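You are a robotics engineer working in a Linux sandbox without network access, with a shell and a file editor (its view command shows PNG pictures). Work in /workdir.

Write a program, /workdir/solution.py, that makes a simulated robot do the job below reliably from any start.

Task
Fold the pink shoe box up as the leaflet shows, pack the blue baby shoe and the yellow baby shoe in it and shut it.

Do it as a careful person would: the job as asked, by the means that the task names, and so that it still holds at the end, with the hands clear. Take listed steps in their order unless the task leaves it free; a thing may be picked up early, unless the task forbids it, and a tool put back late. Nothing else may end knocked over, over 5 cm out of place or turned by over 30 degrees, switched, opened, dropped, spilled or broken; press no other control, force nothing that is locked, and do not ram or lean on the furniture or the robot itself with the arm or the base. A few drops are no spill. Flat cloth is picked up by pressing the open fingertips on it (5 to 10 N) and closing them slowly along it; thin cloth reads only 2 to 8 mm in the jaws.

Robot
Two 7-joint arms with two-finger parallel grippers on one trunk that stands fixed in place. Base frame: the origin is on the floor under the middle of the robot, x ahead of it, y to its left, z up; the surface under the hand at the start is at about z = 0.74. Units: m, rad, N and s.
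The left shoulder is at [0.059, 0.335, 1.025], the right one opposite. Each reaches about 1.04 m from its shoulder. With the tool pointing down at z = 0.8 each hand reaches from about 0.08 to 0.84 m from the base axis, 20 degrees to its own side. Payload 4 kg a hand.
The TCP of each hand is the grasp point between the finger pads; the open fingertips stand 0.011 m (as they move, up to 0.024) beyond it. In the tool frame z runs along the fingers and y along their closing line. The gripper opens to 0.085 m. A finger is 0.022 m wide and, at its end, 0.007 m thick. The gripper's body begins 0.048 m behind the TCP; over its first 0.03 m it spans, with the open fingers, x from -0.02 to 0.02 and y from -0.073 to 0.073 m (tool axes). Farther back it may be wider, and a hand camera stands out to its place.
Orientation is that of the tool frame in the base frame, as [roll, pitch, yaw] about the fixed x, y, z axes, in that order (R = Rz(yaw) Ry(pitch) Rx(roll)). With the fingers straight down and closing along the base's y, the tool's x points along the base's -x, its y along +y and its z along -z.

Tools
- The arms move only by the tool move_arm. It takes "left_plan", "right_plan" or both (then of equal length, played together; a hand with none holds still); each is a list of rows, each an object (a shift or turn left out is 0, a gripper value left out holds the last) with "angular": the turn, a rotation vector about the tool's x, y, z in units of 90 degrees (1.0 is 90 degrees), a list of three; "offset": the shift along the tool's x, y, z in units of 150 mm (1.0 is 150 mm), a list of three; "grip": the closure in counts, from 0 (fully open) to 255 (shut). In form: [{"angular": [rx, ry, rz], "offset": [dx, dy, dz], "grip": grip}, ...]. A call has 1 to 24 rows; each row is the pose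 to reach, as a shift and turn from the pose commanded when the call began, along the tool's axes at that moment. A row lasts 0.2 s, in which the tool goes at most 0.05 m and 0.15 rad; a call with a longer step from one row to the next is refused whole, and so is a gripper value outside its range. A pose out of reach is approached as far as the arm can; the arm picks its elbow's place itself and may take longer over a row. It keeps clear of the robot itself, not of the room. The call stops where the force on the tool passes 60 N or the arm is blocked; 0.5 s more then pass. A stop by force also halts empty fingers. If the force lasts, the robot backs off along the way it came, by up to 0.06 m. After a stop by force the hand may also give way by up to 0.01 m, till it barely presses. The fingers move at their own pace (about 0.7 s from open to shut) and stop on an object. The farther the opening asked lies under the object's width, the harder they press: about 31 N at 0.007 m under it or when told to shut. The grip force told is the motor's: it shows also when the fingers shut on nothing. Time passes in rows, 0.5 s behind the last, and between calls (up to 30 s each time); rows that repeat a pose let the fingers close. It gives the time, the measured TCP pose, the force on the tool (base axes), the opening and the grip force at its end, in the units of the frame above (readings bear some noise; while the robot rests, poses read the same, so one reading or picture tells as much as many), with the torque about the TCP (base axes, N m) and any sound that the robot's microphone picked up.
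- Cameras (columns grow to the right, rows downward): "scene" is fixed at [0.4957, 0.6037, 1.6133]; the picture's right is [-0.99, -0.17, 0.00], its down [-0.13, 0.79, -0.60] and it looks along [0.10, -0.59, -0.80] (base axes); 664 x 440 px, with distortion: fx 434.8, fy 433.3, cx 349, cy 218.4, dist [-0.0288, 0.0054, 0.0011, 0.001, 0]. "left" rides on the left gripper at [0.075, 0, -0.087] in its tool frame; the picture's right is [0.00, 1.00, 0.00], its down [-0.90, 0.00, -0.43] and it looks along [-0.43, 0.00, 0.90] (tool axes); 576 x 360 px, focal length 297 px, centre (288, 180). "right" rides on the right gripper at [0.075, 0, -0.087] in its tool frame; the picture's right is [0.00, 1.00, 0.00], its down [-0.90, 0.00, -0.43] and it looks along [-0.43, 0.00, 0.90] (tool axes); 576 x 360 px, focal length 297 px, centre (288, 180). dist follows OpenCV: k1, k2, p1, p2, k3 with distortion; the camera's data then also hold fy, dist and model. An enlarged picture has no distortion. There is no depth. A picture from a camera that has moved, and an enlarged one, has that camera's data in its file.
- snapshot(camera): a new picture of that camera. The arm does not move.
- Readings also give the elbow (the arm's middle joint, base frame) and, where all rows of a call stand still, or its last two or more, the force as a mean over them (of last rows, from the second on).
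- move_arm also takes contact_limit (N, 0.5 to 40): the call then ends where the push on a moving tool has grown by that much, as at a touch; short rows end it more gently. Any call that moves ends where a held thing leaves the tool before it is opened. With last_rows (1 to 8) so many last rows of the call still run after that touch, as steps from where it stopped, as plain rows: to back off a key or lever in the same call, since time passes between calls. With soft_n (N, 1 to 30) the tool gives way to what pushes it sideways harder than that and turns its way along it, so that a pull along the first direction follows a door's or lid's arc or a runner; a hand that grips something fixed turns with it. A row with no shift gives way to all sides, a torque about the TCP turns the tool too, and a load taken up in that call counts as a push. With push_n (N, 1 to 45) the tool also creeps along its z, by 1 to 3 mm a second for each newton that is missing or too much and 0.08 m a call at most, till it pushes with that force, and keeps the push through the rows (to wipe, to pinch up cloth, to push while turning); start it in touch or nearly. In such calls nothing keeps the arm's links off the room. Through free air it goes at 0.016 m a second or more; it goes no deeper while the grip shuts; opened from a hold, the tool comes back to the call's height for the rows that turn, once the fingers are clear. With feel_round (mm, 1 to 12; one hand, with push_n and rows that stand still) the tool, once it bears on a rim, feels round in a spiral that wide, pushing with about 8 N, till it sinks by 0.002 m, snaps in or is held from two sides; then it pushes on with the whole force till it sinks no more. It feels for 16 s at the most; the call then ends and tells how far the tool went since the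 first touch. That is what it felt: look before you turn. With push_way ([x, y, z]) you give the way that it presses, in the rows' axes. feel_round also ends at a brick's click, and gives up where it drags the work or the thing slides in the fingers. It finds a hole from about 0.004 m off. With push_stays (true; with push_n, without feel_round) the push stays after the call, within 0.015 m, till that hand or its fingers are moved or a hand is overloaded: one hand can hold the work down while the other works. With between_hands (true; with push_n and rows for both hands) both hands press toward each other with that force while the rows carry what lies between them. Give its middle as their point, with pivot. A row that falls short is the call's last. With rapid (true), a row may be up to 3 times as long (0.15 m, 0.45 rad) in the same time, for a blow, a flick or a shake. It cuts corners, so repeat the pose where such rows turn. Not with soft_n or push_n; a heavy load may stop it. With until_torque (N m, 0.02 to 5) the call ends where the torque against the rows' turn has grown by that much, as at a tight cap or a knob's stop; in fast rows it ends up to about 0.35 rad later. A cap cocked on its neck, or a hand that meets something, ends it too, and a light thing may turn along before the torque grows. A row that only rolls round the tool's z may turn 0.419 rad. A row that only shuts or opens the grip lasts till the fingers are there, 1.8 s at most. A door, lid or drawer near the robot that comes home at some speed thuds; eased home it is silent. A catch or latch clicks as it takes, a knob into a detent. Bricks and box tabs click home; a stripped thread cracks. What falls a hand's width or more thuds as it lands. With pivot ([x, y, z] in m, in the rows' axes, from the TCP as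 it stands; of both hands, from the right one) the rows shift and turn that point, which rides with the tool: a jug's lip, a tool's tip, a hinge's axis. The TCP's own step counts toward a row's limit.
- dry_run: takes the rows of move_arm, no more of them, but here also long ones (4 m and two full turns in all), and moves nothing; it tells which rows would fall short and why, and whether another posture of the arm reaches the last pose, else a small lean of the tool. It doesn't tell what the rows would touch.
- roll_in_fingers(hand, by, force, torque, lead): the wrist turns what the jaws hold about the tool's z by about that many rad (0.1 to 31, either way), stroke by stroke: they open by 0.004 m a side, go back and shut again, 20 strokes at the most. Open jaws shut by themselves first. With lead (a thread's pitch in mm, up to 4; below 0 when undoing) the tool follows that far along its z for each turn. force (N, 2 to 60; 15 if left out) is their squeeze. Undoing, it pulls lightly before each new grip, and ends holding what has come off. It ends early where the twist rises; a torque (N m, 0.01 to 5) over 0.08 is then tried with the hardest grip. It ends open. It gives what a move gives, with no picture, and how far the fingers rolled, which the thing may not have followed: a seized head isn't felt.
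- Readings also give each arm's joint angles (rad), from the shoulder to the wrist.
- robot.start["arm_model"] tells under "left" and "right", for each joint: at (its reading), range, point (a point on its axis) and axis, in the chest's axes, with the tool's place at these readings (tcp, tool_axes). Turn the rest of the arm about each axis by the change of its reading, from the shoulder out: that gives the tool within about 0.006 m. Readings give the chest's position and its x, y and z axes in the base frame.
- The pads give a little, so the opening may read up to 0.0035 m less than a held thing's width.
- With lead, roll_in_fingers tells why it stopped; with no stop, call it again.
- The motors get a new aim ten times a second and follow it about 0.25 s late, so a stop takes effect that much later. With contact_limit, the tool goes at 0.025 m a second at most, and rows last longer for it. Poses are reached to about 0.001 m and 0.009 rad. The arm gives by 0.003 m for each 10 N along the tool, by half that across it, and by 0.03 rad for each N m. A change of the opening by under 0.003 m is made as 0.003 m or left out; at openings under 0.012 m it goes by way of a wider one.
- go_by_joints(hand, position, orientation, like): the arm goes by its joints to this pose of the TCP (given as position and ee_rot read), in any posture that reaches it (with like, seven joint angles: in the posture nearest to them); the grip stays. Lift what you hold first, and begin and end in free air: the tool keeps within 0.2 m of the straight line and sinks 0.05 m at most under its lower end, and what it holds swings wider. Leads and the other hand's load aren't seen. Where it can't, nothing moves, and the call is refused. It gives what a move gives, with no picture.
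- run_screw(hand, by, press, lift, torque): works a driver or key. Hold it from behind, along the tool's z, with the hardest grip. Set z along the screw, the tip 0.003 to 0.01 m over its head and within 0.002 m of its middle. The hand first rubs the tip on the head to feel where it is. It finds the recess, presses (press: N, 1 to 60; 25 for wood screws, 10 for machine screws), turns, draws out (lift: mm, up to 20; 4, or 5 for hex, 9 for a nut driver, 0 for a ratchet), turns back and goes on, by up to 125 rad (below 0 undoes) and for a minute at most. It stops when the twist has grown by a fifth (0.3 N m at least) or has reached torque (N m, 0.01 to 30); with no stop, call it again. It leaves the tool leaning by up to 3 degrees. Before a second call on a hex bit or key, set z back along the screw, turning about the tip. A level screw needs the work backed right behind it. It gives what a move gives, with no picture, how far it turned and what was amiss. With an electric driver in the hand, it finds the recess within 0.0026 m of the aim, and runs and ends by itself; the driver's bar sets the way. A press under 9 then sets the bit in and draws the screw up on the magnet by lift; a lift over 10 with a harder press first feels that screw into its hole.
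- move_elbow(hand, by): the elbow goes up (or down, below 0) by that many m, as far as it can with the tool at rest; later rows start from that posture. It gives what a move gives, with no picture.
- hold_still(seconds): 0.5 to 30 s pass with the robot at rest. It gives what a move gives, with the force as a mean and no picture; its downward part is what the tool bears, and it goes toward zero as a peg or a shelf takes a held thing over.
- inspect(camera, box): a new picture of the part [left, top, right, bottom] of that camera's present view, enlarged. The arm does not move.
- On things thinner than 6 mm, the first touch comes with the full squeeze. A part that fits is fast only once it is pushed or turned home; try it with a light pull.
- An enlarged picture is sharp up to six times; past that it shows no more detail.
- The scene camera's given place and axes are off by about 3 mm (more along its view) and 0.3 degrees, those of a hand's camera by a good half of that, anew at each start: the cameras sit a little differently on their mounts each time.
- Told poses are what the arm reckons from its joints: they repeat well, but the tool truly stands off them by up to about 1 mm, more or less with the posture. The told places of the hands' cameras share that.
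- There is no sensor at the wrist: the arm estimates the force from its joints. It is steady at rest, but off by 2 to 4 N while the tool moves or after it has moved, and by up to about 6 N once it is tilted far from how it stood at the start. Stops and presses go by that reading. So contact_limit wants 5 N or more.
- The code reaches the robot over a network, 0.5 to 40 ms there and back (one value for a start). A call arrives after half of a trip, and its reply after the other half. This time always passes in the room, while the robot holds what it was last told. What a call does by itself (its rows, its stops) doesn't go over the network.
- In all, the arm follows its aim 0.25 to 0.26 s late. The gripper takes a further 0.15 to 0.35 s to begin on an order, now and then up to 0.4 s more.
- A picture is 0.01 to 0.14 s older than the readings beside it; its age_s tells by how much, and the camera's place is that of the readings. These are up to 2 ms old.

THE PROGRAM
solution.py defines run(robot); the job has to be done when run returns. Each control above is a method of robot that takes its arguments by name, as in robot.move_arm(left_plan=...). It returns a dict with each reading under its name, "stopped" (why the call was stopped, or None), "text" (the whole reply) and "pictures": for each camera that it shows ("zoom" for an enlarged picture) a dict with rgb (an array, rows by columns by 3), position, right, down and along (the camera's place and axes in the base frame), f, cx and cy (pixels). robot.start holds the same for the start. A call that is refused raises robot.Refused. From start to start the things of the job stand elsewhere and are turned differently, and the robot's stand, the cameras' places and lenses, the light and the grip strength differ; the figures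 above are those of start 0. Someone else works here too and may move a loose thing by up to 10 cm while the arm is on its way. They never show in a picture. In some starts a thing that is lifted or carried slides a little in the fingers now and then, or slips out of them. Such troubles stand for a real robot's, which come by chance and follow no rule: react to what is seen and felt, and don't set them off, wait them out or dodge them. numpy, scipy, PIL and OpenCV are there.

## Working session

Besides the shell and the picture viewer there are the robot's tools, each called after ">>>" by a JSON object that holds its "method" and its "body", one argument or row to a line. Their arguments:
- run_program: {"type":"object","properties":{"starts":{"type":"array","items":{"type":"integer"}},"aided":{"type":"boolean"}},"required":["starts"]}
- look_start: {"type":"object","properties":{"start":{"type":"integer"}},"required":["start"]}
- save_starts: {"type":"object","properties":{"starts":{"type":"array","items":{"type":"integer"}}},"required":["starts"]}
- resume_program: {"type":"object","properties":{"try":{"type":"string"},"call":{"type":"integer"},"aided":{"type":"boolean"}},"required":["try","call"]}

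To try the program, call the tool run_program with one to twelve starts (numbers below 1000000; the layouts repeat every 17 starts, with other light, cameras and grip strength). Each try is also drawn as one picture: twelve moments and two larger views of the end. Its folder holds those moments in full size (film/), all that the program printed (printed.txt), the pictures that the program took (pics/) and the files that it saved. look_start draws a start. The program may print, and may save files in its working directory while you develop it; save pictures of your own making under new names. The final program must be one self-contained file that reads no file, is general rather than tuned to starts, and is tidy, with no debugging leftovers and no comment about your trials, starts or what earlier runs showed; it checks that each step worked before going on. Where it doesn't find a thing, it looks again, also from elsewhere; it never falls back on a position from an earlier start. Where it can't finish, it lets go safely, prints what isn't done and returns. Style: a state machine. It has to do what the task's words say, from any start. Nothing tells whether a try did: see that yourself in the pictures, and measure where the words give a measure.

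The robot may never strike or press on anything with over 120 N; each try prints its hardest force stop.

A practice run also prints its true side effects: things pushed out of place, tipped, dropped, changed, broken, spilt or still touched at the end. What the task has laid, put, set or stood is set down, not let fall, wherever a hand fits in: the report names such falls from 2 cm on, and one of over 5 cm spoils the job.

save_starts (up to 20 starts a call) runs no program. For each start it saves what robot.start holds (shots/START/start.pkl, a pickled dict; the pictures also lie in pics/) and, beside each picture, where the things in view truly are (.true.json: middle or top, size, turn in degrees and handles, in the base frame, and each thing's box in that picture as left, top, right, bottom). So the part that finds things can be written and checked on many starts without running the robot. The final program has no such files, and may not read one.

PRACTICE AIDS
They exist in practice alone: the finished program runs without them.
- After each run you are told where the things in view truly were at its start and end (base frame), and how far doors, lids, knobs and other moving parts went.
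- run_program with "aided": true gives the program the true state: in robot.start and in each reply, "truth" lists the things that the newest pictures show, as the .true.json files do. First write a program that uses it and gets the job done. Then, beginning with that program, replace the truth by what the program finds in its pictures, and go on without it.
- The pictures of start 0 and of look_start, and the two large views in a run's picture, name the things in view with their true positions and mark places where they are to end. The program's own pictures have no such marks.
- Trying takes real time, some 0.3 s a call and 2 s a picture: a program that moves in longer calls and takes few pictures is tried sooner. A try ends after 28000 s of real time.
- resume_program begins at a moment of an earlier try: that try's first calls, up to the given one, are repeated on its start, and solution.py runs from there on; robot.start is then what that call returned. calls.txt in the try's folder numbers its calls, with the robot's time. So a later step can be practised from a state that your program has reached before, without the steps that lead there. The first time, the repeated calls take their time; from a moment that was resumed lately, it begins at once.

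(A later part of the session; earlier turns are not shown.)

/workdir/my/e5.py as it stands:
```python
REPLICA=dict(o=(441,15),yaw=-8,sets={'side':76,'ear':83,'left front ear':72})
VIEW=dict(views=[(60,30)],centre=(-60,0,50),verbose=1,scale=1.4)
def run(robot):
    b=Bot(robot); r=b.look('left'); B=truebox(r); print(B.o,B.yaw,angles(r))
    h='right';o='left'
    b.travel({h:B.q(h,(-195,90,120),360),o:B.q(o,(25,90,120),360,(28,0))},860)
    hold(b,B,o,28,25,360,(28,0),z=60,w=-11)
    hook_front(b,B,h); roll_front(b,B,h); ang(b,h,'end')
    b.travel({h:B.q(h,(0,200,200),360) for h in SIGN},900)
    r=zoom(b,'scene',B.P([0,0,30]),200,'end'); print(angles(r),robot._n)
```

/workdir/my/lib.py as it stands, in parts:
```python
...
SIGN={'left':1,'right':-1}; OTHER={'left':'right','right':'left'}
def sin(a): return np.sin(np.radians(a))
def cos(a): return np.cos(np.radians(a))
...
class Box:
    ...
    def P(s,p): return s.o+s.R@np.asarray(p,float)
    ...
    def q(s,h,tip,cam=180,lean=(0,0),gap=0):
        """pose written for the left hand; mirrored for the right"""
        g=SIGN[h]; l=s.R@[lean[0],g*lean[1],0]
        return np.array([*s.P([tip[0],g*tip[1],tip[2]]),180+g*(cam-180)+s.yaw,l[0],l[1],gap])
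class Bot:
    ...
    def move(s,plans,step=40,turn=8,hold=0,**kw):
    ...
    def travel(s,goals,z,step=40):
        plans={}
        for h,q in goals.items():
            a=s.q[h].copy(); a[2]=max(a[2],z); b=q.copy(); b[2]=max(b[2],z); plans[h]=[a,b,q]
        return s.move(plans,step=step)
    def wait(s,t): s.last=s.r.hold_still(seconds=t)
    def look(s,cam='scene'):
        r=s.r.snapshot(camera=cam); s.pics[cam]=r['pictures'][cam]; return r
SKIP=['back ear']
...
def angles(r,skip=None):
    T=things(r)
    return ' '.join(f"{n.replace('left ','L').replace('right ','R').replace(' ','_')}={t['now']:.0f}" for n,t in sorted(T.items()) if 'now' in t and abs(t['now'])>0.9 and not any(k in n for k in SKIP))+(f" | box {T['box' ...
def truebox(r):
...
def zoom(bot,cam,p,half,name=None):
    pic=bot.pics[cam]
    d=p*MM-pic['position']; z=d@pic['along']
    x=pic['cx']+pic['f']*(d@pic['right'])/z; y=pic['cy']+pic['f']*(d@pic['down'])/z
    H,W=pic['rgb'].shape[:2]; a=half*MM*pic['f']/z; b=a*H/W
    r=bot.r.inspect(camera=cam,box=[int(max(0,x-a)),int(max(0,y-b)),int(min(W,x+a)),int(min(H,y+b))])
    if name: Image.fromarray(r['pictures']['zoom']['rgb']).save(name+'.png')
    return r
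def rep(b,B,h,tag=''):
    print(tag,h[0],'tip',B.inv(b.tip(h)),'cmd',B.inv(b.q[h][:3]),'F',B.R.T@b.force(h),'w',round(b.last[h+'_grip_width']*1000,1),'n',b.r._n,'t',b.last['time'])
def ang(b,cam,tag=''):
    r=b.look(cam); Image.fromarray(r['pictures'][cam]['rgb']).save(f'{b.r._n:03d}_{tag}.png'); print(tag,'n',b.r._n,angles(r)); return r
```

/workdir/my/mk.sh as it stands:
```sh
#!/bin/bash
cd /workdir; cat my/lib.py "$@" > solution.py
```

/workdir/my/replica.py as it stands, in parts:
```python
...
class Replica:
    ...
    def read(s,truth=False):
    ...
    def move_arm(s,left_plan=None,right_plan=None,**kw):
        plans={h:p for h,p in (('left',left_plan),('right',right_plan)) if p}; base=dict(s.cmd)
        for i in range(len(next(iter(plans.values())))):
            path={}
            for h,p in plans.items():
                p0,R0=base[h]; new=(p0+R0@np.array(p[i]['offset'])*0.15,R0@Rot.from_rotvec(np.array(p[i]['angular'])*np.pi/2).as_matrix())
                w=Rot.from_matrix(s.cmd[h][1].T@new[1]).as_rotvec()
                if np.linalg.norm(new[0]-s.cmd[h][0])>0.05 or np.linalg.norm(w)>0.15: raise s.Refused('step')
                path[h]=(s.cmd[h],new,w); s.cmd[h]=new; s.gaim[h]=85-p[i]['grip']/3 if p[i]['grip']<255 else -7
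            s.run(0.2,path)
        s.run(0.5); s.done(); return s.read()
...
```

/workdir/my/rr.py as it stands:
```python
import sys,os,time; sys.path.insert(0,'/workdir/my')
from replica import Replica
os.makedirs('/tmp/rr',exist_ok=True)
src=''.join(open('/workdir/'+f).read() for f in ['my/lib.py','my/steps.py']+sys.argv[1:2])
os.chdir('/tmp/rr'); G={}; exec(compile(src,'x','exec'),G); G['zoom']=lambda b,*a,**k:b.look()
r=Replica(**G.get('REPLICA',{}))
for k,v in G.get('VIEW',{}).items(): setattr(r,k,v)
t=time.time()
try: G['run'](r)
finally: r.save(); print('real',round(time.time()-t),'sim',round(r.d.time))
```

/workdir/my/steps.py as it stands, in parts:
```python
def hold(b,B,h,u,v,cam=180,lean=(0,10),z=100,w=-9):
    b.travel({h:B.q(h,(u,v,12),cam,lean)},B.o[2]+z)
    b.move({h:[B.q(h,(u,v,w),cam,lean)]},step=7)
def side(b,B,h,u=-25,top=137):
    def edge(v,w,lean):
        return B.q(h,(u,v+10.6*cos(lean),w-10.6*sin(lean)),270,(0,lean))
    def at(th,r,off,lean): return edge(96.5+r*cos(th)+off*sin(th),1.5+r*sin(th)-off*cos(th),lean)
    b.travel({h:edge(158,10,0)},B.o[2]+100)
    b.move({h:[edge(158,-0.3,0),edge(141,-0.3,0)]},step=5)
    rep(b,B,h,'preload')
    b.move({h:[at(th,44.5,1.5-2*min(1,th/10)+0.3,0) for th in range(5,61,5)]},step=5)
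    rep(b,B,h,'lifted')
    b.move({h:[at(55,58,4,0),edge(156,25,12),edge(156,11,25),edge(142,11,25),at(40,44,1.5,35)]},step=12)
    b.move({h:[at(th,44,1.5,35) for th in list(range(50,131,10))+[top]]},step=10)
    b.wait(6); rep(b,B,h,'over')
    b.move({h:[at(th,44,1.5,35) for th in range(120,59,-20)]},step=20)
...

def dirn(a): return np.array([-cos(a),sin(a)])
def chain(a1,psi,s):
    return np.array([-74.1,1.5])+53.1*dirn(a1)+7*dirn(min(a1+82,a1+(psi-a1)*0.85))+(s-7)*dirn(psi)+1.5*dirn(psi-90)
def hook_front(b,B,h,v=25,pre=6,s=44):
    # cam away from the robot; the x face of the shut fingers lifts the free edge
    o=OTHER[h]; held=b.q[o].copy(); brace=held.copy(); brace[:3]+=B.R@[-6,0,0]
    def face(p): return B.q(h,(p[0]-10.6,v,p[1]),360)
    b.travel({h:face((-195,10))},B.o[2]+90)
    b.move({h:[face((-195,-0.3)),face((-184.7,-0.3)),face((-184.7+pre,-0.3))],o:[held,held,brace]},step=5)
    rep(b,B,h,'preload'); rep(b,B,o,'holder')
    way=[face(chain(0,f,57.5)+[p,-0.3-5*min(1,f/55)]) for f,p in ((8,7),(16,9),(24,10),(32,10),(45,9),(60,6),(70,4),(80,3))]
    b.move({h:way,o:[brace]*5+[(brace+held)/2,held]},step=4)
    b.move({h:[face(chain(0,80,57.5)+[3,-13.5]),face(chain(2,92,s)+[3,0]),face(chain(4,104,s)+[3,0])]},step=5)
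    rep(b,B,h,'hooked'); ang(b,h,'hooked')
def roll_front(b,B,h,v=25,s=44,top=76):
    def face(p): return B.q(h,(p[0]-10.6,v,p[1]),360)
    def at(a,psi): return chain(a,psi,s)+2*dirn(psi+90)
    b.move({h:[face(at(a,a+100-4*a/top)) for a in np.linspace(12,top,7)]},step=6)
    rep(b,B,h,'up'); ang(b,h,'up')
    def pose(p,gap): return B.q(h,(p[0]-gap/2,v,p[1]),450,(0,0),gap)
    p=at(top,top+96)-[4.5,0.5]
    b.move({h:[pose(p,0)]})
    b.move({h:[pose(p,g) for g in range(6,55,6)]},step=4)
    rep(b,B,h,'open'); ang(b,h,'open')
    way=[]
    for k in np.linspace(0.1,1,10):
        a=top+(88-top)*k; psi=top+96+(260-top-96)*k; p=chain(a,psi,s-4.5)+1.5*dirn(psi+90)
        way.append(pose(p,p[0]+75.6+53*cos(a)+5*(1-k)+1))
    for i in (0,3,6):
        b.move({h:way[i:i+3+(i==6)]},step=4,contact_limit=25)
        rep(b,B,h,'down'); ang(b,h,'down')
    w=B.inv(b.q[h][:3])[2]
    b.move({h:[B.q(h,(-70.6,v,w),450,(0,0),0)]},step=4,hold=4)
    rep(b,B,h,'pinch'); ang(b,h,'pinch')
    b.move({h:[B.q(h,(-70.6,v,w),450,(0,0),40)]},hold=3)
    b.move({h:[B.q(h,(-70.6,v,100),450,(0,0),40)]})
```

>>> {"method": "resume_program", "body": {
  "try": "015_start15",
  "call": 62,
  "aided": true
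}}

```text
start 15: the program ran to its end; ended at 175 s after 29 calls; force stops 0; side effects: none; picture: runs/018_start15/film.png
truly, at the start (base frame, m): pink shoe box middle [0.441, 0.015, 0.741], turned -98.0 degrees; blue baby shoe middle [0.403, 0.27, 0.755], turned -162.0 degrees; pink shoe box inside top [0.442, 0.015, 0.743], turned -98.0 degrees; yellow baby shoe middle [0.401, -0.229, 0.755], turned 150.0 degrees; pink shoe box left back ear middle [0.557, 0.123, 0.741], turned to 0.0 degrees (shut 90.0, open 0.0); pink shoe box left side middle [0.458, 0.137, 0.741], turned to 0.0 degrees (shut 90.0, open 0.0); pink shoe box right back ear middle [0.522, -0.121, 0.741], turned to 0.0 degrees (shut 90.0, open 0.0); pink shoe box right side middle [0.423, -0.107, 0.741], turned to 0.0 degrees (shut 90.0, open 0.0); pink shoe box left lid wing middle [0.654, 0.098, 0.741], turned to 0.0 degrees (shut 90.0, open 0.0); pink shoe box left front ear middle [0.359, 0.151, 0.741], turned to -0.0 degrees (shut 90.0, open 0.0); pink shoe box right lid wing middle [0.622, -0.124, 0.741], turned to 0.0 degrees (shut 90.0, open 0.0); duster middle [0.564, 0.555, 0.759], its own corners [[0.633, 0.6, 0.741], [0.612, 0.526, 0.758], [0.474, 0.504, 0.741], [0.477, 0.587, 0.751]], 24% lying open; pink shoe box right front ear middle [0.324, -0.092, 0.741], turned to -0.0 degrees (shut 90.0, open 0.0); pink shoe box back wall middle [0.54, 0.001, 0.741], turned to -0.0 degrees (shut 90.0, open 0.0); pink shoe box lid middle [0.635, -0.013, 0.741], turned to 0.0 degrees (shut 90.0, open 0.0); pink shoe box front wall middle [0.341, 0.03, 0.741], turned to -0.0 degrees (shut 90.0, open 0.0)
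truly, at the end (base frame, m): pink shoe box middle [0.445, 0.014, 0.741], turned -98.0 degrees; blue baby shoe middle [0.403, 0.27, 0.755], turned -162.0 degrees; pink shoe box inside top [0.446, 0.014, 0.743], turned -98.0 degrees; yellow baby shoe middle [0.401, -0.229, 0.755], turned 150.0 degrees; pink shoe box right side middle [0.43, -0.087, 0.768], turned to 78.5 degrees (shut 90.0, open 0.0); pink shoe box left side middle [0.46, 0.116, 0.767], turned to 75.3 degrees (shut 90.0, open 0.0); pink shoe box right front ear middle [0.361, -0.048, 0.773], turned to 84.6 degrees (shut 90.0, open 0.0); pink shoe box left back ear middle [0.528, 0.077, 0.775], turned to 85.0 degrees (shut 90.0, open 0.0); pink shoe box left front ear middle [0.377, 0.101, 0.774], turned to 72.0 degrees (shut 90.0, open 0.0); pink shoe box right back ear middle [0.508, -0.069, 0.773], turned to 82.7 degrees (shut 90.0, open 0.0); pink shoe box left lid wing middle [0.658, 0.096, 0.742], turned to 0.0 degrees (shut 90.0, open 0.0); pink shoe box right lid wing middle [0.626, -0.126, 0.742], turned to 0.0 degrees (shut 90.0, open 0.0); pink shoe box front wall middle [0.345, 0.029, 0.741], turned to -0.0 degrees (shut 90.0, open 0.0); pink shoe box back wall middle [0.544, -0.001, 0.742], turned to 0.1 degrees (shut 90.0, open 0.0); pink shoe box wall top middle [0.315, 0.033, 0.742], turned to 0.4 degrees (shut 90.0, open 0.0); pink shoe box inner wall middle [0.289, 0.037, 0.752], turned to 22.9 degrees (shut 90.0, open 0.0)
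truly, parts that move: pink shoe box left back ear turns from 90 (shut) to 0 (open) degrees: 0 at the start, 0 to 85.1 on the way, 85 at the end; pink shoe box left side turns from 90 (shut) to 0 (open) degrees: 0 at the start, 0 to 75.4 on the way, 75.3 at the end; pink shoe box right back ear turns from 90 (shut) to 0 (open) degrees: 0 at the start, 0 to 82.7 on the way, 82.7 at the end; pink shoe box right side turns from 90 (shut) to 0 (open) degrees: 0 at the start, 0 to 78.5 on the way, 78.5 at the end; pink shoe box left lid wing turns from 90 (shut) to 0 (open) degrees: 0 at the start, 0 to 0 on the way, 0 at the end; pink shoe box left front ear turns from 90 (shut) to 0 (open) degrees: -0 at the start, -0 to 72 on the way, 72 at the end; pink shoe box right lid wing turns from 90 (shut) to 0 (open) degrees: 0 at the start, 0 to 0 on the way, 0 at the end; pink shoe box right front ear turns from 90 (shut) to 0 (open) degrees: -0 at the start, -0 to 84.6 on the way, 84.6 at the end
[443.   15.4 740. ] -8.936049053810768 Lfront_ear=72 Lside=75 Rfront_ear=85 Rside=78 | box [0.443, 0.015, 0.741] -99.0 tilt 0
preload r tip [-195.5  -24.9    0.4] cmd [-189.3  -25.    -0.3] F [-10.3   0.3   1.7] w 0.0 n 9 t 144.3
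holder l tip [29.1 24.7  7.3] cmd [ 22.  25. -11.] F [ 0.7  4.  27.2] w 0.0 n 9 t 144.3
hooked r tip [-127.6  -24.5   48.8] cmd [-127.7  -25.    48.5] F [ 0.4 -1.3  1.8] w 0.0 n 11 t 150.8
hooked n 12 inner_wall=23 Lfront_ear=72 Lside=75 Rfront_ear=85 Rside=78 | box [0.445, 0.014, 0.741] -98.0 tilt 0
up r tip [-54.8 -24.7  60.8] cmd [-54.4 -25.   60.3] F [-0.6 -0.5  1.4] w 0.0 n 13 t 154.7
up n 14 inner_wall=23 Lfront_ear=72 Lside=75 Rfront_ear=85 Rside=78 | box [0.445, 0.014, 0.741] -98.0 tilt 0
open r tip [-75.  -24.8  60.4] cmd [-75.3 -25.   59.8] F [1.  1.  0.1] w 53.6 n 16 t 160.3
open n 17 inner_wall=23 Lfront_ear=72 Lside=75 Rfront_ear=85 Rside=78 | box [0.445, 0.014, 0.741] -98.0 tilt 0
down r tip [-67.8 -24.7  46.2] cmd [-67.9 -25.   45.7] F [0.5 0.9 0.3] w 42.8 n 18 t 162.7
down n 19 inner_wall=23 Lfront_ear=72 Lside=75 Rfront_ear=85 Rside=78 | box [0.445, 0.014, 0.741] -98.0 tilt 0
down r tip [-67.5 -24.9  33.5] cmd [-67.7 -25.   33.1] F [ 0.1 -0.6  1.9] w 34.8 n 20 t 164.4
down n 21 inner_wall=23 Lfront_ear=72 Lside=75 Rfront_ear=85 Rside=78 | box [0.445, 0.014, 0.741] -98.0 tilt 0
down r tip [-70.6 -25.2  23.8] cmd [-70.9 -25.   23.8] F [ 0.8 -0.8  1.6] w 14.9 n 22 t 165.9
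down n 23 inner_wall=23 Lfront_ear=72 Lside=75 Rfront_ear=85 Rside=78 | box [0.445, 0.014, 0.741] -98.0 tilt 0
pinch r tip [-70.5 -24.6  24. ] cmd [-70.6 -25.   23.8] F [ 0.3 -1.6  1.9] w 0.0 n 24 t 168.0
pinch n 25 inner_wall=23 Lfront_ear=72 Lside=75 Rfront_ear=85 Rside=78 | box [0.445, 0.014, 0.741] -98.0 tilt 0
end n 28 inner_wall=23 Lfront_ear=72 Lside=75 Rfront_ear=85 Rside=78 | box [0.445, 0.014, 0.741] -98.0 tilt 0
inner_wall=23 Lfront_ear=72 Lside=75 Rfront_ear=85 Rside=78 | box [0.445, 0.014, 0.741] -98.0 tilt 0 30
```

```bash
cd /workdir; python3 - <<'E'
s=open('my/steps.py').read()
i=s.index("    rep(b,B,h,'preload'); rep(b,B,o"); j=s.index("    rep(b,B,h,'hooked')")
s=s[:i]+'''    b.move({h:[face(chain(0,f,55)+[p-2.5,-0.5]) for f,p in ((8,7),(16,9),(24,10),(32,10),(40,9))],o:[brace]},step=4)
    b.move({h:[face((-190,28)),face((-192,4))],o:[held]},step=10); ang(b,h,'pried')
    way=[face(chain(0,f,54)+[p,-d]) for f,p,d in ((20,-3,14),(20,5,14),(30,7,14),(45,7,14),(60,5,14),(75,3,14))]
    b.move({h:way+[face(chain(2,92,s)+[3,0]),face(chain(4,104,s)+[3,0])],o:[held]+[brace]*3+[(brace+held)/2,held]},step=5)
'''+s[j:]
s=s.replace("pre=6,s=44","pre=6,s=41").replace("v=25,s=44,top=76","v=25,s=41,top=76")
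s=s.replace("rep(b,B,h,'down'); ang(b,h,'down')","rep(b,B,h,'down'); ang(b,h,'down')").replace("rep(b,B,h,'open'); ","").replace("rep(b,B,h,'hooked'); ","")
open('my/steps.py','w').write(s)
E
python3 my/rr.py my/e5.py | cut -c1-150| grep -v NEAR; my/mk.sh my/steps.py my/e5.py
```

```text
[441.  15. 740.] -8.0 Lfront_ear=72 Lside=76 Rfront_ear=83 Rside=76 | box [0.441, 0.015, 0.742] -98.0 tilt 0
pried n 10 Lfront_ear=72 Lside=76 Rfront_ear=83 Rside=76 wall_top=13 | box [0.442, 0.015, 0.741] -97.8 tilt 0
hooked n 12 front_wall=5 inner_wall=7 Lfront_ear=72 Lside=76 Rfront_ear=83 Rside=76 wall_top=85 | box [0.444, 0.015, 0.741] -97.6 tilt 0
up r tip [-59.2 -24.9  62.4] cmd [-57.3 -25.   59.9] F [-2.4  0.1  5.8] w 0 n 13 t 26.0
up n 14 front_wall=70 inner_wall=7 Lfront_ear=107 Lside=82 Rfront_ear=109 Rside=81 wall_top=90 | box [0.444, 0.014, 0.741] -97.5 tilt 0
open n 17 front_wall=65 inner_wall=7 Lfront_ear=88 Lside=88 Rfront_ear=97 Rside=86 wall_top=95 | box [0.445, 0.014, 0.741] -97.2 tilt 0
down r tip [-67.7 -25.   54.1] cmd [-69.4 -25.   46.6] F [ 2. -0. 17.] w 40.9 n 18 t 33.3
down n 19 front_wall=71 inner_wall=20 Lfront_ear=89 Lside=90 Rfront_ear=89 Rside=90 wall_top=89 | box [0.444, 0.014, 0.741] -97.1 tilt 0
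down r tip [-68.3 -24.9  53.2] cmd [-68.8 -25.   35.2] F [ 0.5  0.  41. ] w 33.6 n 20 t 34.6
down n 21 front_wall=71 inner_wall=25 Lfront_ear=89 Lside=90 Rfront_ear=89 Rside=90 wall_top=86 | box [0.444, 0.014, 0.741] -97.1 tilt 0
     . 22 Rpadp>wall top:35
down r tip [-73.  -24.9  53.5] cmd [-71.2 -25.   26.7] F [-2.4  0.1 61.3] w 17.2 n 22 t 35.9
down n 23 front_wall=70 inner_wall=18 Lfront_ear=89 Lside=91 Rfront_ear=89 Rside=91 wall_top=92 | box [0.444, 0.014, 0.741] -97.2 tilt 0
     . 24 Rpadm>inner wall:35
pinch r tip [-72.  -25.   53.5] cmd [-70.6 -25.   26.7] F [-1.9  0.1 61.6] w 0 n 24 t 37.4
pinch n 25 front_wall=68 inner_wall=17 Lfront_ear=89 Lside=91 Rfront_ear=89 Rside=91 wall_top=93 | box [0.444, 0.014, 0.741] -97.2 tilt 0
     . 26 Rpadm>inner wall:64
     . 27 Rpadm>inner wall:55
end n 28 front_wall=41 inner_wall=11 Lfront_ear=72 Lside=76 Rfront_ear=83 Rside=76 wall_top=56 | box [0.446, 0.013, 0.741] -97.0 tilt 0
front_wall=41 inner_wall=11 Lfront_ear=72 Lside=76 Rfront_ear=83 Rside=76 wall_top=56 | box [0.446, 0.013, 0.741] -97.0 tilt 0 30
real 6 sim 44
```

>>> {"method": "resume_program", "body": {
  "try": "015_start15",
  "call": 62,
  "aided": true
}}

```text
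start 15: the program ran to its end; ended at 179 s after 31 calls; force stops 0; side effects: none; picture: runs/019_start15/film.png
truly, at the start (base frame, m): pink shoe box middle [0.441, 0.015, 0.741], turned -98.0 degrees; blue baby shoe middle [0.403, 0.27, 0.755], turned -162.0 degrees; pink shoe box inside top [0.442, 0.015, 0.743], turned -98.0 degrees; yellow baby shoe middle [0.401, -0.229, 0.755], turned 150.0 degrees; pink shoe box left back ear middle [0.557, 0.123, 0.741], turned to 0.0 degrees (shut 90.0, open 0.0); pink shoe box left side middle [0.458, 0.137, 0.741], turned to 0.0 degrees (shut 90.0, open 0.0); pink shoe box right back ear middle [0.522, -0.121, 0.741], turned to 0.0 degrees (shut 90.0, open 0.0); pink shoe box right side middle [0.423, -0.107, 0.741], turned to 0.0 degrees (shut 90.0, open 0.0); pink shoe box left lid wing middle [0.654, 0.098, 0.741], turned to 0.0 degrees (shut 90.0, open 0.0); pink shoe box left front ear middle [0.359, 0.151, 0.741], turned to -0.0 degrees (shut 90.0, open 0.0); pink shoe box right lid wing middle [0.622, -0.124, 0.741], turned to 0.0 degrees (shut 90.0, open 0.0); duster middle [0.564, 0.555, 0.759], its own corners [[0.633, 0.6, 0.741], [0.612, 0.526, 0.758], [0.474, 0.504, 0.741], [0.477, 0.587, 0.751]], 24% lying open; pink shoe box right front ear middle [0.324, -0.092, 0.741], turned to -0.0 degrees (shut 90.0, open 0.0); pink shoe box back wall middle [0.54, 0.001, 0.741], turned to -0.0 degrees (shut 90.0, open 0.0); pink shoe box lid middle [0.635, -0.013, 0.741], turned to 0.0 degrees (shut 90.0, open 0.0); pink shoe box front wall middle [0.341, 0.03, 0.741], turned to -0.0 degrees (shut 90.0, open 0.0)
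truly, at the end (base frame, m): pink shoe box middle [0.447, 0.013, 0.741], turned -98.0 degrees; blue baby shoe middle [0.403, 0.27, 0.755], turned -162.0 degrees; pink shoe box inside top [0.449, 0.013, 0.743], turned -98.0 degrees; yellow baby shoe middle [0.401, -0.229, 0.755], turned 150.0 degrees; pink shoe box right side middle [0.433, -0.087, 0.768], turned to 79.0 degrees (shut 90.0, open 0.0); pink shoe box left side middle [0.461, 0.114, 0.768], turned to 78.8 degrees (shut 90.0, open 0.0); pink shoe box right front ear middle [0.364, -0.049, 0.773], turned to 84.7 degrees (shut 90.0, open 0.0); pink shoe box right back ear middle [0.511, -0.069, 0.773], turned to 82.7 degrees (shut 90.0, open 0.0); pink shoe box left back ear middle [0.53, 0.076, 0.773], turned to 85.0 degrees (shut 90.0, open 0.0); pink shoe box left front ear middle [0.384, 0.096, 0.773], turned to 82.7 degrees (shut 90.0, open 0.0); pink shoe box inner wall middle [0.358, 0.026, 0.811], turned to 30.0 degrees (shut 90.0, open 0.0); pink shoe box wall top middle [0.342, 0.028, 0.787], turned to 45.7 degrees (shut 90.0, open 0.0); pink shoe box front wall middle [0.357, 0.026, 0.763], turned to 52.0 degrees (shut 90.0, open 0.0); pink shoe box right lid wing middle [0.629, -0.125, 0.742], turned to 0.0 degrees (shut 90.0, open 0.0); pink shoe box back wall middle [0.547, -0.001, 0.742], turned to 0.1 degrees (shut 90.0, open 0.0); pink shoe box left lid wing middle [0.66, 0.097, 0.742], turned to 0.0 degrees (shut 90.0, open 0.0)
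truly, parts that move: pink shoe box left back ear turns from 90 (shut) to 0 (open) degrees: 0 at the start, 0 to 85.1 on the way, 85 at the end; pink shoe box left side turns from 90 (shut) to 0 (open) degrees: 0 at the start, 0 to 91.5 on the way, 78.8 at the end; pink shoe box right back ear turns from 90 (shut) to 0 (open) degrees: 0 at the start, 0 to 82.7 on the way, 82.7 at the end; pink shoe box right side turns from 90 (shut) to 0 (open) degrees: 0 at the start, 0 to 90.6 on the way, 79 at the end; pink shoe box left lid wing turns from 90 (shut) to 0 (open) degrees: 0 at the start, 0 to 0 on the way, 0 at the end; pink shoe box left front ear turns from 90 (shut) to 0 (open) degrees: -0 at the start, -0 to 117 on the way, 82.7 at the end; pink shoe box right lid wing turns from 90 (shut) to 0 (open) degrees: 0 at the start, 0 to 0 on the way, 0 at the end; pink shoe box right front ear turns from 90 (shut) to 0 (open) degrees: -0 at the start, -0 to 103.7 on the way, 84.7 at the end
[443.   15.4 740. ] -8.936049053810768 Lfront_ear=72 Lside=75 Rfront_ear=85 Rside=78 | box [0.443, 0.015, 0.741] -99.0 tilt 0
pried n 12 inner_wall=4 Lfront_ear=72 Lside=75 Rfront_ear=85 Rside=78 wall_top=6 | box [0.444, 0.014, 0.741] -98.0 tilt 0
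hooked n 14 front_wall=12 inner_wall=53 Lfront_ear=72 Lside=75 Rfront_ear=85 Rside=78 wall_top=38 | box [0.447, 0.013, 0.741] -98.0 tilt 0
up r tip [-56.9 -23.   63.9] cmd [-57.3 -25.   59.9] F [-1.4  1.9  7.2] w 0.0 n 15 t 157.7
up n 16 front_wall=81 inner_wall=51 Lfront_ear=109 Lside=75 Rfront_ear=95 Rside=78 wall_top=41 | box [0.447, 0.013, 0.741] -98.0 tilt 0
open n 19 front_wall=84 inner_wall=50 Lfront_ear=103 Lside=77 Rfront_ear=91 Rside=80 wall_top=40 | box [0.447, 0.013, 0.741] -98.0 tilt 0
down r tip [-61.4 -22.8  58.3] cmd [-69.4 -25.   46.6] F [ 5.4 -3.2 20.5] w 42.3 n 20 t 165.4
down n 21 front_wall=92 inner_wall=53 Lfront_ear=116 Lside=81 Rfront_ear=103 Rside=81 wall_top=39 | box [0.447, 0.013, 0.741] -98.0 tilt 0
down r tip [-56.7 -22.9  56.7] cmd [-68.8 -25.   35.2] F [ 6.6 -7.2 37.3] w 34.0 n 22 t 166.9
down n 23 front_wall=92 inner_wall=55 Lfront_ear=117 Lside=82 Rfront_ear=104 Rside=82 wall_top=38 | box [0.447, 0.013, 0.741] -98.0 tilt 0
down r tip [-57.3 -21.7  57.3] cmd [-71.2 -25.   26.7] F [ 9.  -8.5 55. ] w 16.8 n 24 t 169.0
down n 25 front_wall=92 inner_wall=61 Lfront_ear=117 Lside=84 Rfront_ear=103 Rside=82 wall_top=36 | box [0.447, 0.013, 0.741] -98.0 tilt 0
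pinch r tip [-61.1 -19.9  54.7] cmd [-70.6 -25.   26.7] F [ 3.9 -6.8 52.6] w 0.0 n 26 t 171.1
pinch n 27 front_wall=89 inner_wall=11 Lfront_ear=107 Lside=92 Rfront_ear=102 Rside=91 wall_top=89 | box [0.447, 0.013, 0.741] -98.0 tilt 0
   TEXT 29 ['stopped in row 2 (right hand): the held thing left the tool; the commanded pose is now the measured one']
end n 30 front_wall=52 inner_wall=30 Lfront_ear=83 Lside=79 Rfront_ear=85 Rside=79 wall_top=46 | box [0.447, 0.013, 0.741] -98.0 tilt 0
front_wall=52 inner_wall=30 Lfront_ear=83 Lside=79 Rfront_ear=85 Rside=79 wall_top=46 | box [0.447, 0.013, 0.741] -98.0 tilt 0 32
```

```bash
cd /workdir
python3 - <<'E'
s=open('my/steps.py').read()
i=s.index("    b.move({h:[at(th,44,1.5,35) for th in list"); j=s.index('def dirn')
s=s[:i]+'''    over=[at(th,44,1.5,min(35,35-(th-110)*0.35)) for th in list(range(50,141,10))+[top]]
    b.move({h:over},step=10)
    b.wait(6); rep(b,B,h,'over')
    b.move({h:over[-2:0:-2]},step=20)
def ear(b,B,h,end,sd=87,last=148,r=38,gap=7,z=20):
    # the ear lies loosely between the jaws, which turn about its crease
    up=np.array([0,cos(sd),sin(sd)]); inw=np.array([0,-sin(sd),cos(sd)]); out=np.array([end,0,0.])
    o=np.array([end*70.7,96.5,1.5])
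    def at(ph,gap,z=z): return B.q(h,o+(out*cos(ph)+inw*sin(ph))*r+up*z,270+end*(90-ph),(0,90-sd),gap)
    b.travel({h:at(-6,44,70)},B.o[2]+75)
    b.move({h:[at(-6,44)]},step=20)
    b.move({h:[at(-3,gap)]},hold=3)
    b.move({h:[at(ph,gap) for ph in np.linspace(0,last,21)]},step=10)
    b.wait(4); rep(b,B,h,'ear')
    b.move({h:[at(ph,gap) for ph in np.linspace(last,86,9)]+[at(86,24)]*3+[at(86,24,70)]},step=20)
'''+s[j:]
s=s.replace("top=137","top=150").replace("pre=6,s=41","pre=6,s=45").replace("v=25,s=41,top=76","v=25,s=45,top=80")
s=s.replace("p=at(top,top+96)-[4.5,0.5]","p=at(top,top+96)-[2,0.5]").replace("p=chain(a,psi,s-4.5)","p=chain(a,psi,s-2)")
s=s.replace("range(6,55,6)","range(7,57,7)")
s=s.replace("((20,-3,14),(20,5,14),(30,7,14),(45,7,14),(60,5,14),(75,3,14))","((20,-3,15),(20,5,15),(30,7,14),(45,7,13),(60,5,12),(75,3,10))")
open('my/steps.py','w').write(s)
E
cat > my/e4.py <<'E'
REPLICA=dict(o=(441,15),yaw=-8)
VIEW=dict(views=[(200,35)],centre=(0,0,50))
def run(robot):
    b=Bot(robot); B=truebox(robot.start); print(B.o,B.yaw); SKIP.clear()
    for h in ('left','right'):
        o=OTHER[h]
        b.travel({h:B.q(h,(-25,170,100),270),o:B.q(o,(30,35,100),180,(0,10))},840)
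        hold(b,B,o,30,35)
        side(b,B,h); ang(b,h,'side')
    for h in ('right','left'):
        o=OTHER[h]
        for end in (-1,1):
            b.travel({h:B.q(h,(end*110,110,90),270+90*end,(0,3),44),o:B.q(o,(-end*40,30,90),180,(0,12))},830)
            hold(b,B,o,-end*40,30,lean=(0,12),z=0,w=-5)
            ear(b,B,h,end); r=ang(b,h,'ear')
    b.travel({h:B.q(h,(0,120,120),180) for h in SIGN},860)
    r=b.look('left'); B=truebox(r); print(B.o,B.yaw,angles(r),robot._n); SKIP.append('back ear')
    h='right';o='left'
    b.travel({h:B.q(h,(-195,90,120),360),o:B.q(o,(25,90,120),360,(28,0))},860)
    hold(b,B,o,28,25,360,(28,0),z=60,w=-11)
    hook_front(b,B,h); roll_front(b,B,h); ang(b,h,'end')
    b.travel({h:B.q(h,(0,200,200),360) for h in SIGN},900)
    r=zoom(b,'scene',B.P([0,0,30]),200,'end'); print(angles(r),robot._n)
E
python3 my/rr.py my/e4.py | cut -c1-150| grep -v 'preload\|lifted'; my/mk.sh my/steps.py my/e4.py
```

```text
[441.  15. 740.] -8.0
over l tip [-25.2  75.2  25.1] cmd [-25.  69.  21.] F [-0.3  8.   9.5] w 0 n 9 t 24.0
side n 11 Lside=80 | box [0.44, 0.011, 0.741] -97.2 tilt 0
over r tip [-25.2 -75.   25.4] cmd [-25. -69.  21.] F [-0.3 -7.8 10. ] w 0 n 20 t 50.1
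side n 22 Lside=80 Rback_ear=-2 Rfront_ear=-2 Rside=81 | box [0.441, 0.017, 0.741] -98.6 tilt 0
     . 29 NEAR left module/right module:9
     . 30 NEAR left module/right module:8 NEAR left cam/right cam:12 NEAR left module/right cam:4 NEAR left palm/right cam:0
     . 31 NEAR left module/right module:28
ear r tip [-38.9 -77.   22.6] cmd [-38.5 -77.4  22.5] F [-0.5  0.6  0.2] w 7.1 n 31 t 74.8
     . 32 NEAR left module/right module:0 NEAR left outerm/right cam:0 NEAR left module/right cam:4 NEAR left cam/right cam:11
ear n 33 Lside=80 Rback_ear=-2 Rfront_ear=85 Rside=82 | box [0.441, 0.017, 0.741] -98.5 tilt 0
     . 34 NEAR left module/right cam:25 NEAR left module/right module:8 NEAR left cam/right cam:12 NEAR left palm/right cam:0 NEAR left outerm/right p
     . 41 NEAR left pod/right cam:16 NEAR left palm/right cam:16 NEAR left outerm/right cam:29
ear r tip [ 38.8 -77.   22.6] cmd [ 38.5 -77.4  22.5] F [0.4 0.6 0.1] w 7.2 n 42 t 102.9
     . 43 NEAR left outerm/right cam:29 NEAR left palm/right cam:16 NEAR left pod/right cam:16
ear n 44 Lside=80 Rback_ear=84 Rfront_ear=85 Rside=82 | box [0.441, 0.017, 0.741] -98.7 tilt 0
     . 51 NEAR left module/right module:0
     . 52 NEAR left module/right module:8 NEAR left cam/right cam:12 NEAR left cam/right module:0
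     . 53 NEAR left module/right module:29
ear l tip [-38.8  77.1  22.6] cmd [-38.5  77.4  22.5] F [-0.4 -0.5  0.1] w 7.2 n 53 t 131.0
     . 54 NEAR left module/right module:0 NEAR left cam/right module:4 NEAR left cam/right cam:0
ear n 55 Lfront_ear=83 Lside=80 Rback_ear=84 Rfront_ear=85 Rside=82 | box [0.441, 0.017, 0.741] -98.8 tilt 0
     . 56 NEAR left cam/right module:25 NEAR left module/right module:8 NEAR left cam/right cam:12 NEAR left cam/right palm:2 NEAR left cam/right oute
     . 63 NEAR left cam/right pod:17 NEAR left cam/right palm:16 NEAR left cam/right outerp:0
ear l tip [38.8 77.  22.6] cmd [38.5 77.4 22.5] F [ 0.5 -0.5  0.2] w 7.2 n 64 t 159.1
     . 65 NEAR left cam/right outerp:29 NEAR left cam/right palm:16 NEAR left cam/right pod:16
ear n 66 Lback_ear=83 Lfront_ear=83 Lside=80 Rback_ear=84 Rfront_ear=85 Rside=82 | box [0.441, 0.017, 0.741] -98.7 tilt 0
     . 67 NEAR left cam/right pod:27 NEAR left cam/right outerp:20
[440.8  17.  740. ] -8.718302264442086 Lback_ear=83 Lfront_ear=83 Lside=80 Rback_ear=84 Rfront_ear=85 Rside=82 | box [0.441, 0.017, 0.741] -98.7 tilt 
pried n 77 Lfront_ear=83 Lside=80 Rfront_ear=85 Rside=82 wall_top=13 | box [0.442, 0.017, 0.741] -98.5 tilt 0
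hooked n 79 front_wall=8 inner_wall=7 Lfront_ear=83 Lside=80 Rfront_ear=85 Rside=82 wall_top=84 | box [0.443, 0.016, 0.741] -98.3 tilt 0
     . 80 NEAR left pod/right cam:19
up r tip [-50.6 -24.9  59.9] cmd [-49.3 -25.   58.2] F [-1.6  0.1  4.1] w 0 n 80 t 195.3
up n 81 front_wall=77 inner_wall=7 Lfront_ear=96 Lside=87 Rfront_ear=96 Rside=87 wall_top=90 | box [0.444, 0.016, 0.741] -98.2 tilt 0
     . 82 NEAR left pod/right cam:28 NEAR left pod/right outerm:0
     . 83 NEAR left pod/right outerm:21
open n 84 front_wall=74 inner_wall=7 Lfront_ear=89 Lside=89 Rfront_ear=89 Rside=89 wall_top=94 | box [0.444, 0.016, 0.741] -98.0 tilt 0
     . 85 NEAR left pod/right outerm:26
down r tip [-60.4 -25.   46.1] cmd [-64. -25.  43.] F [4.5 0.  7. ] w 46.8 n 85 t 202.2
down n 86 front_wall=81 inner_wall=34 Lfront_ear=89 Lside=90 Rfront_ear=89 Rside=90 wall_top=82 | box [0.444, 0.016, 0.741] -97.8 tilt 0
     . 87 NEAR left pod/right outerm:24
down r tip [-64.2 -25.1  32. ] cmd [-65.3 -25.   29.9] F [ 1.4 -0.1  4.7] w 36.1 n 87 t 203.9
down n 88 front_wall=88 inner_wall=49 Lfront_ear=89 Lside=90 Rfront_ear=89 Rside=90 wall_top=90 | box [0.441, 0.016, 0.741] -98.5 tilt 0
     . 89 NEAR left pod/right outerm:27
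down r tip [-68.3 -24.9  21.8] cmd [-70.6 -25.   20.3] F [2.9 0.1 3.3] w 16.5 n 89 t 205.2
down n 90 front_wall=89 inner_wall=73 Lfront_ear=90 Lside=90 Rfront_ear=90 Rside=90 wall_top=96 | box [0.441, 0.017, 0.741] -98.9 tilt 0
   [click]
     . 91 Rpadp>front wall:36
pinch r tip [-70.6 -25.   20.8] cmd [-70.6 -25.   20.3] F [ 0.  -0.   1.6] w 9.3 n 91 t 206.7
pinch n 92 front_wall=90 inner_wall=90 Lfront_ear=90 Lside=90 Rfront_ear=90 Rside=90 wall_top=90 | box [0.441, 0.017, 0.741] -98.9 tilt 0
end n 95 front_wall=90 inner_wall=90 Lfront_ear=90 Lside=90 Rfront_ear=90 Rside=90 wall_top=90 | box [0.441, 0.017, 0.741] -98.9 tilt 0
front_wall=90 inner_wall=90 Lfront_ear=90 Lside=90 Rfront_ear=90 Rside=90 wall_top=90 | box [0.441, 0.017, 0.741] -98.9 tilt 0 97
real 32 sim 213
```

```bash
cd /workdir; python3 - <<'E'
s=open('my/e4.py').read()
s=s.replace('''        for end in (-1,1):
            b.travel({h:B.q(h,(end*110,110,90),270+90*end,(0,3),44),o:B.q(o,(-end*40,30,90),180,(0,12))},830)
            hold(b,B,o,-end*40,30,lean=(0,12),z=0,w=-5)
''','''        b.travel({h:B.q(h,(-110,110,90),180,(0,3),44),o:B.q(o,(205,60,90),360,(8,10))},830)
        hold(b,B,o,205,60,360,(8,10),z=0,w=-5)
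        for end in (-1,1):
''')
open('my/e4.py','w').write(s)
s=open('my/lib.py').read()
s=s.replace("        return s.move(plans,step=step)","""        for v in plans.values(): v[1:1]=[v[0]]; v.insert(-1,v[-2])
        return s.move(plans,step=70,turn=20,rapid=True)""")
open('my/lib.py','w').write(s)
s=open('my/replica.py').read()
s=s.replace("if np.linalg.norm(new[0]-s.cmd[h][0])>0.05 or np.linalg.norm(w)>0.15:","if max(np.linalg.norm(new[0]-s.cmd[h][0])/0.05,np.linalg.norm(w)/0.15)>(3 if kw.get('rapid') else 1):")
open('my/replica.py','w').write(s)
s=open('my/steps.py').read()
s=s.replace("top=150","top=153").replace("rep(b,B,h,'preload')\n    b.move({h:[at(th,44.5","b.move({h:[at(th,44.5").replace("    rep(b,B,h,'lifted')\n","")
s=s.replace("hold(b,B,o,28,25","hold(b,B,o,32,25")
open('my/steps.py','w').write(s)
E
python3 my/rr.py my/e4.py | cut -c1-150| grep  'NEAR\|real\|rror'; my/mk.sh my/steps.py my/e4.py
```

```text
     . 42 NEAR left outerp/right cam:11 NEAR left cam/right cam:0 NEAR left module/right module:18
     . 73 NEAR left pod/right cam:19
     . 75 NEAR left pod/right cam:28 NEAR left pod/right outerm:14
     . 76 NEAR left pod/right outerm:21
     . 78 NEAR left pod/right outerm:26
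     . 80 NEAR left pod/right outerm:24
     . 82 NEAR left pod/right outerm:27
real 28 sim 198
```

>>> {"method": "run_program", "body": {
  "starts": [15],
  "aided": true
}}

```text
start 15: the program ran to its end; ended at 211 s after 90 calls; force stops 0; side effects: none; picture: runs/020_start15/film.png
truly, at the start (base frame, m): pink shoe box middle [0.441, 0.015, 0.741], turned -98.0 degrees; blue baby shoe middle [0.403, 0.27, 0.755], turned -162.0 degrees; pink shoe box inside top [0.442, 0.015, 0.743], turned -98.0 degrees; yellow baby shoe middle [0.401, -0.229, 0.755], turned 150.0 degrees; pink shoe box left back ear middle [0.557, 0.123, 0.741], turned to 0.0 degrees (shut 90.0, open 0.0); pink shoe box left side middle [0.458, 0.137, 0.741], turned to 0.0 degrees (shut 90.0, open 0.0); pink shoe box right back ear middle [0.522, -0.121, 0.741], turned to 0.0 degrees (shut 90.0, open 0.0); pink shoe box right side middle [0.423, -0.107, 0.741], turned to 0.0 degrees (shut 90.0, open 0.0); pink shoe box left lid wing middle [0.654, 0.098, 0.741], turned to 0.0 degrees (shut 90.0, open 0.0); pink shoe box left front ear middle [0.359, 0.151, 0.741], turned to -0.0 degrees (shut 90.0, open 0.0); pink shoe box right lid wing middle [0.622, -0.124, 0.741], turned to 0.0 degrees (shut 90.0, open 0.0); duster middle [0.564, 0.555, 0.759], its own corners [[0.633, 0.6, 0.741], [0.612, 0.526, 0.758], [0.474, 0.504, 0.741], [0.477, 0.587, 0.751]], 24% lying open; pink shoe box right front ear middle [0.324, -0.092, 0.741], turned to -0.0 degrees (shut 90.0, open 0.0); pink shoe box back wall middle [0.54, 0.001, 0.741], turned to -0.0 degrees (shut 90.0, open 0.0); pink shoe box lid middle [0.635, -0.013, 0.741], turned to 0.0 degrees (shut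 90.0, open 0.0); pink shoe box front wall middle [0.341, 0.03, 0.741], turned to -0.0 degrees (shut 90.0, open 0.0)
truly, at the end (base frame, m): pink shoe box middle [0.448, 0.014, 0.742], turned -98.0 degrees; blue baby shoe middle [0.403, 0.27, 0.755], turned -162.0 degrees; pink shoe box inside top [0.45, 0.014, 0.743], turned -98.0 degrees; yellow baby shoe middle [0.401, -0.229, 0.755], turned 150.0 degrees; pink shoe box right back ear middle [0.512, -0.067, 0.772], turned to 83.5 degrees (shut 90.0, open 0.0); pink shoe box right side middle [0.435, -0.086, 0.768], turned to 80.8 degrees (shut 90.0, open 0.0); pink shoe box right front ear middle [0.365, -0.047, 0.772], turned to 82.5 degrees (shut 90.0, open 0.0); pink shoe box left back ear middle [0.531, 0.077, 0.773], turned to 83.5 degrees (shut 90.0, open 0.0); pink shoe box left side middle [0.461, 0.115, 0.768], turned to 79.5 degrees (shut 90.0, open 0.0); pink shoe box back wall middle [0.548, 0.001, 0.742], turned to 0.1 degrees (shut 90.0, open 0.0); pink shoe box left front ear middle [0.383, 0.096, 0.773], turned to 81.2 degrees (shut 90.0, open 0.0); pink shoe box front wall middle [0.348, 0.028, 0.742], turned to 0.0 degrees (shut 90.0, open 0.0); pink shoe box inner wall middle [0.298, 0.034, 0.764], turned to 12.4 degrees (shut 90.0, open 0.0); pink shoe box lid middle [0.642, -0.012, 0.742], turned to -0.1 degrees (shut 90.0, open 0.0); pink shoe box wall top middle [0.319, 0.031, 0.743], turned to 33.6 degrees (shut 90.0, open 0.0); pink shoe box right lid wing middle [0.631, -0.123, 0.742], turned to 0.1 degrees (shut 90.0, open 0.0)
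truly, parts that move: pink shoe box left back ear turns from 90 (shut) to 0 (open) degrees: 0 at the start, -27.9 to 144.8 on the way, 83.5 at the end; pink shoe box left side turns from 90 (shut) to 0 (open) degrees: 0 at the start, 0 to 146.6 on the way, 79.5 at the end; pink shoe box right back ear turns from 90 (shut) to 0 (open) degrees: 0 at the start, -27.9 to 145.2 on the way, 83.5 at the end; pink shoe box right side turns from 90 (shut) to 0 (open) degrees: 0 at the start, 0 to 146.6 on the way, 80.8 at the end; pink shoe box left lid wing turns from 90 (shut) to 0 (open) degrees: 0 at the start, 0 to 0.1 on the way, 0.1 at the end; pink shoe box left front ear turns from 90 (shut) to 0 (open) degrees: -0 at the start, -27.9 to 141.4 on the way, 81.2 at the end; pink shoe box right lid wing turns from 90 (shut) to 0 (open) degrees: 0 at the start, 0 to 0.1 on the way, 0.1 at the end; pink shoe box right front ear turns from 90 (shut) to 0 (open) degrees: -0 at the start, -27.9 to 143.2 on the way, 82.5 at the end
 t 158.8
ear n 61 Lback_ear=84 Lfront_ear=81 Lside=80 Rback_ear=84 Rfront_ear=83 Rside=81 | box [0.444, 0.016, 0.742] -99.0 tilt 0
[443.2  16.  740. ] -8.637717435827813 Lback_ear=84 Lfront_ear=81 Lside=80 Rback_ear=84 Rfront_ear=83 Rside=81 | box [0.443, 0.016, 0.742] -99.0 tilt 0 63
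pried n 71 inner_wall=5 Lfront_ear=81 Lside=80 Rfront_ear=83 Rside=81 wall_top=6 | box [0.444, 0.015, 0.741] -98.0 tilt 0
   TEXT 72 ['right hand out of reach, approached as far as the arm can: row 21 (row 21: the arm would meet the other arm; short by 0.004 m and 0.0 rad)']
hooked n 73 front_wall=10 inner_wall=29 Lfront_ear=81 Lside=80 Rfront_ear=83 Rside=81 wall_top=49 | box [0.445, 0.015, 0.741] -98.0 tilt 0
   TEXT 74 ['right hand out of reach, approached as far as the arm can: row 1 (row 1: the arm would meet the other arm; short by 0.004 m and 0.0 rad)']
up r tip [-141.7  -25.1   47.2] cmd [-49.3 -25.   58.2] F [-3.3 -0.1  0.5] w 0.0 n 74 t 192.8
up n 75 front_wall=10 inner_wall=29 Lfront_ear=81 Lside=80 Rfront_ear=83 Rside=81 wall_top=49 | box [0.446, 0.015, 0.741] -98.0 tilt 0
   TEXT 76 ['right hand out of reach, approached as far as the arm can: row 3 (row 3: the arm would meet the other arm; short by 0.0 m and 0.052 rad)']
open n 78 front_wall=12 inner_wall=25 Lfront_ear=81 Lside=80 Rfront_ear=83 Rside=81 wall_top=54 | box [0.446, 0.015, 0.741] -98.0 tilt 0
down r tip [-147.3  -46.9   33. ] cmd [-64. -25.  43.] F [-3.6  0.1  4. ] w 46.7 n 79 t 199.1
down n 80 front_wall=1 inner_wall=25 Lfront_ear=81 Lside=80 Rfront_ear=83 Rside=81 wall_top=64 | box [0.446, 0.014, 0.741] -98.0 tilt 0
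down r tip [-146.9  -47.7   20.1] cmd [-65.3 -25.   29.9] F [-2.8 -0.4  4.6] w 37.6 n 81 t 201.0
down n 82 inner_wall=24 Lfront_ear=81 Lside=80 Rfront_ear=83 Rside=81 wall_top=64 | box [0.446, 0.014, 0.741] -98.0 tilt 0
down r tip [-146.8  -44.4   18.3] cmd [-70.6 -25.   20.3] F [-3.   8.3 15.1] w 17.6 n 83 t 202.5
down n 84 inner_wall=25 Lfront_ear=81 Lside=80 Rfront_ear=83 Rside=81 wall_top=61 | box [0.446, 0.014, 0.741] -98.0 tilt 0
pinch r tip [-147.7  -45.6   17.5] cmd [-70.6 -25.   20.3] F [-4.2  9.4 15.5] w 0.0 n 85 t 204.9
pinch n 86 inner_wall=24 Lfront_ear=81 Lside=80 Rfront_ear=83 Rside=81 wall_top=55 | box [0.448, 0.012, 0.741] -96.0 tilt 0
end n 89 inner_wall=12 Lfront_ear=81 Lside=80 Rfront_ear=83 Rside=81 wall_top=34 | box [0.449, 0.014, 0.741] -98.0 tilt 0
inner_wall=12 Lfront_ear=81 Lside=80 Rfront_ear=82 Rside=81 wall_top=34 | box [0.448, 0.014, 0.742] -98.0 tilt 0 91
```

```bash
cd /workdir; cut -c1-150 runs/020_start15/printed.txt | head -16
```

```text
[440.8  15.4 740. ] -8.29218270352307
over l tip [-24.9  69.7  22.5] cmd [-25.   67.9  19.2] F [-0.9  5.6  6.4] w 0.0 n 10 t 24.6
side n 12 Lback_ear=-12 Lfront_ear=-12 Lside=86 | box [0.441, 0.014, 0.741] -98.0 tilt 0
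over r tip [-25.2 -70.6  21.8] cmd [-25.  -67.9  19.2] F [ 0.8 -8.6  5.7] w 0.0 n 21 t 51.2
side n 23 Lback_ear=-12 Lfront_ear=-12 Lside=85 Rback_ear=-12 Rfront_ear=-12 Rside=86 | box [0.442, 0.017, 0.741] -99.0 tilt 0
ear r tip [-37.9 -77.   22.9] cmd [-38.5 -77.4  22.5] F [-0.5  1.2  0.6] w 7.6 n 32 t 78.2
ear n 34 Lback_ear=-12 Lfront_ear=-12 Rfront_ear=83 Rside=80 | box [0.443, 0.016, 0.742] -99.0 tilt 0
ear r tip [ 38.6 -78.   22.3] cmd [ 38.5 -77.4  22.5] F [0.6 1.2 0.1] w 6.4 n 40 t 102.8
ear n 42 Lback_ear=-12 Lside=85 Rback_ear=84 Rfront_ear=83 Rside=81 | box [0.443, 0.016, 0.742] -99.0 tilt 0
ear l tip [-37.8  76.7  22.3] cmd [-38.5  77.4  22.5] F [ 1.9 -1.8 -2.4] w 7.2 n 51 t 133.4
ear n 53 back_wall=-1 Lfront_ear=81 Lside=82 Rback_ear=84 Rfront_ear=83 | box [0.443, 0.016, 0.742] -99.0 tilt 0
ear l tip [38.3 77.6 22.3] cmd [38.5 77.4 22.5] F [-0.7 -0.4 -1.9] w 7.6 n 59 t 158.8
ear n 61 Lback_ear=84 Lfront_ear=81 Lside=80 Rback_ear=84 Rfront_ear=83 Rside=81 | box [0.444, 0.016, 0.742] -99.0 tilt 0
[443.2  16.  740. ] -8.637717435827813 Lback_ear=84 Lfront_ear=81 Lside=80 Rback_ear=84 Rfront_ear=83 Rside=81 | box [0.443, 0.016, 0.742] -99.0 tilt 
pried n 71 inner_wall=5 Lfront_ear=81 Lside=80 Rfront_ear=83 Rside=81 wall_top=6 | box [0.444, 0.015, 0.741] -98.0 tilt 0
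   TEXT 72 ['right hand out of reach, approached as far as the arm can: row 21 (row 21: the arm would meet the other arm; short by 0.004 m and 0.0 rad
```

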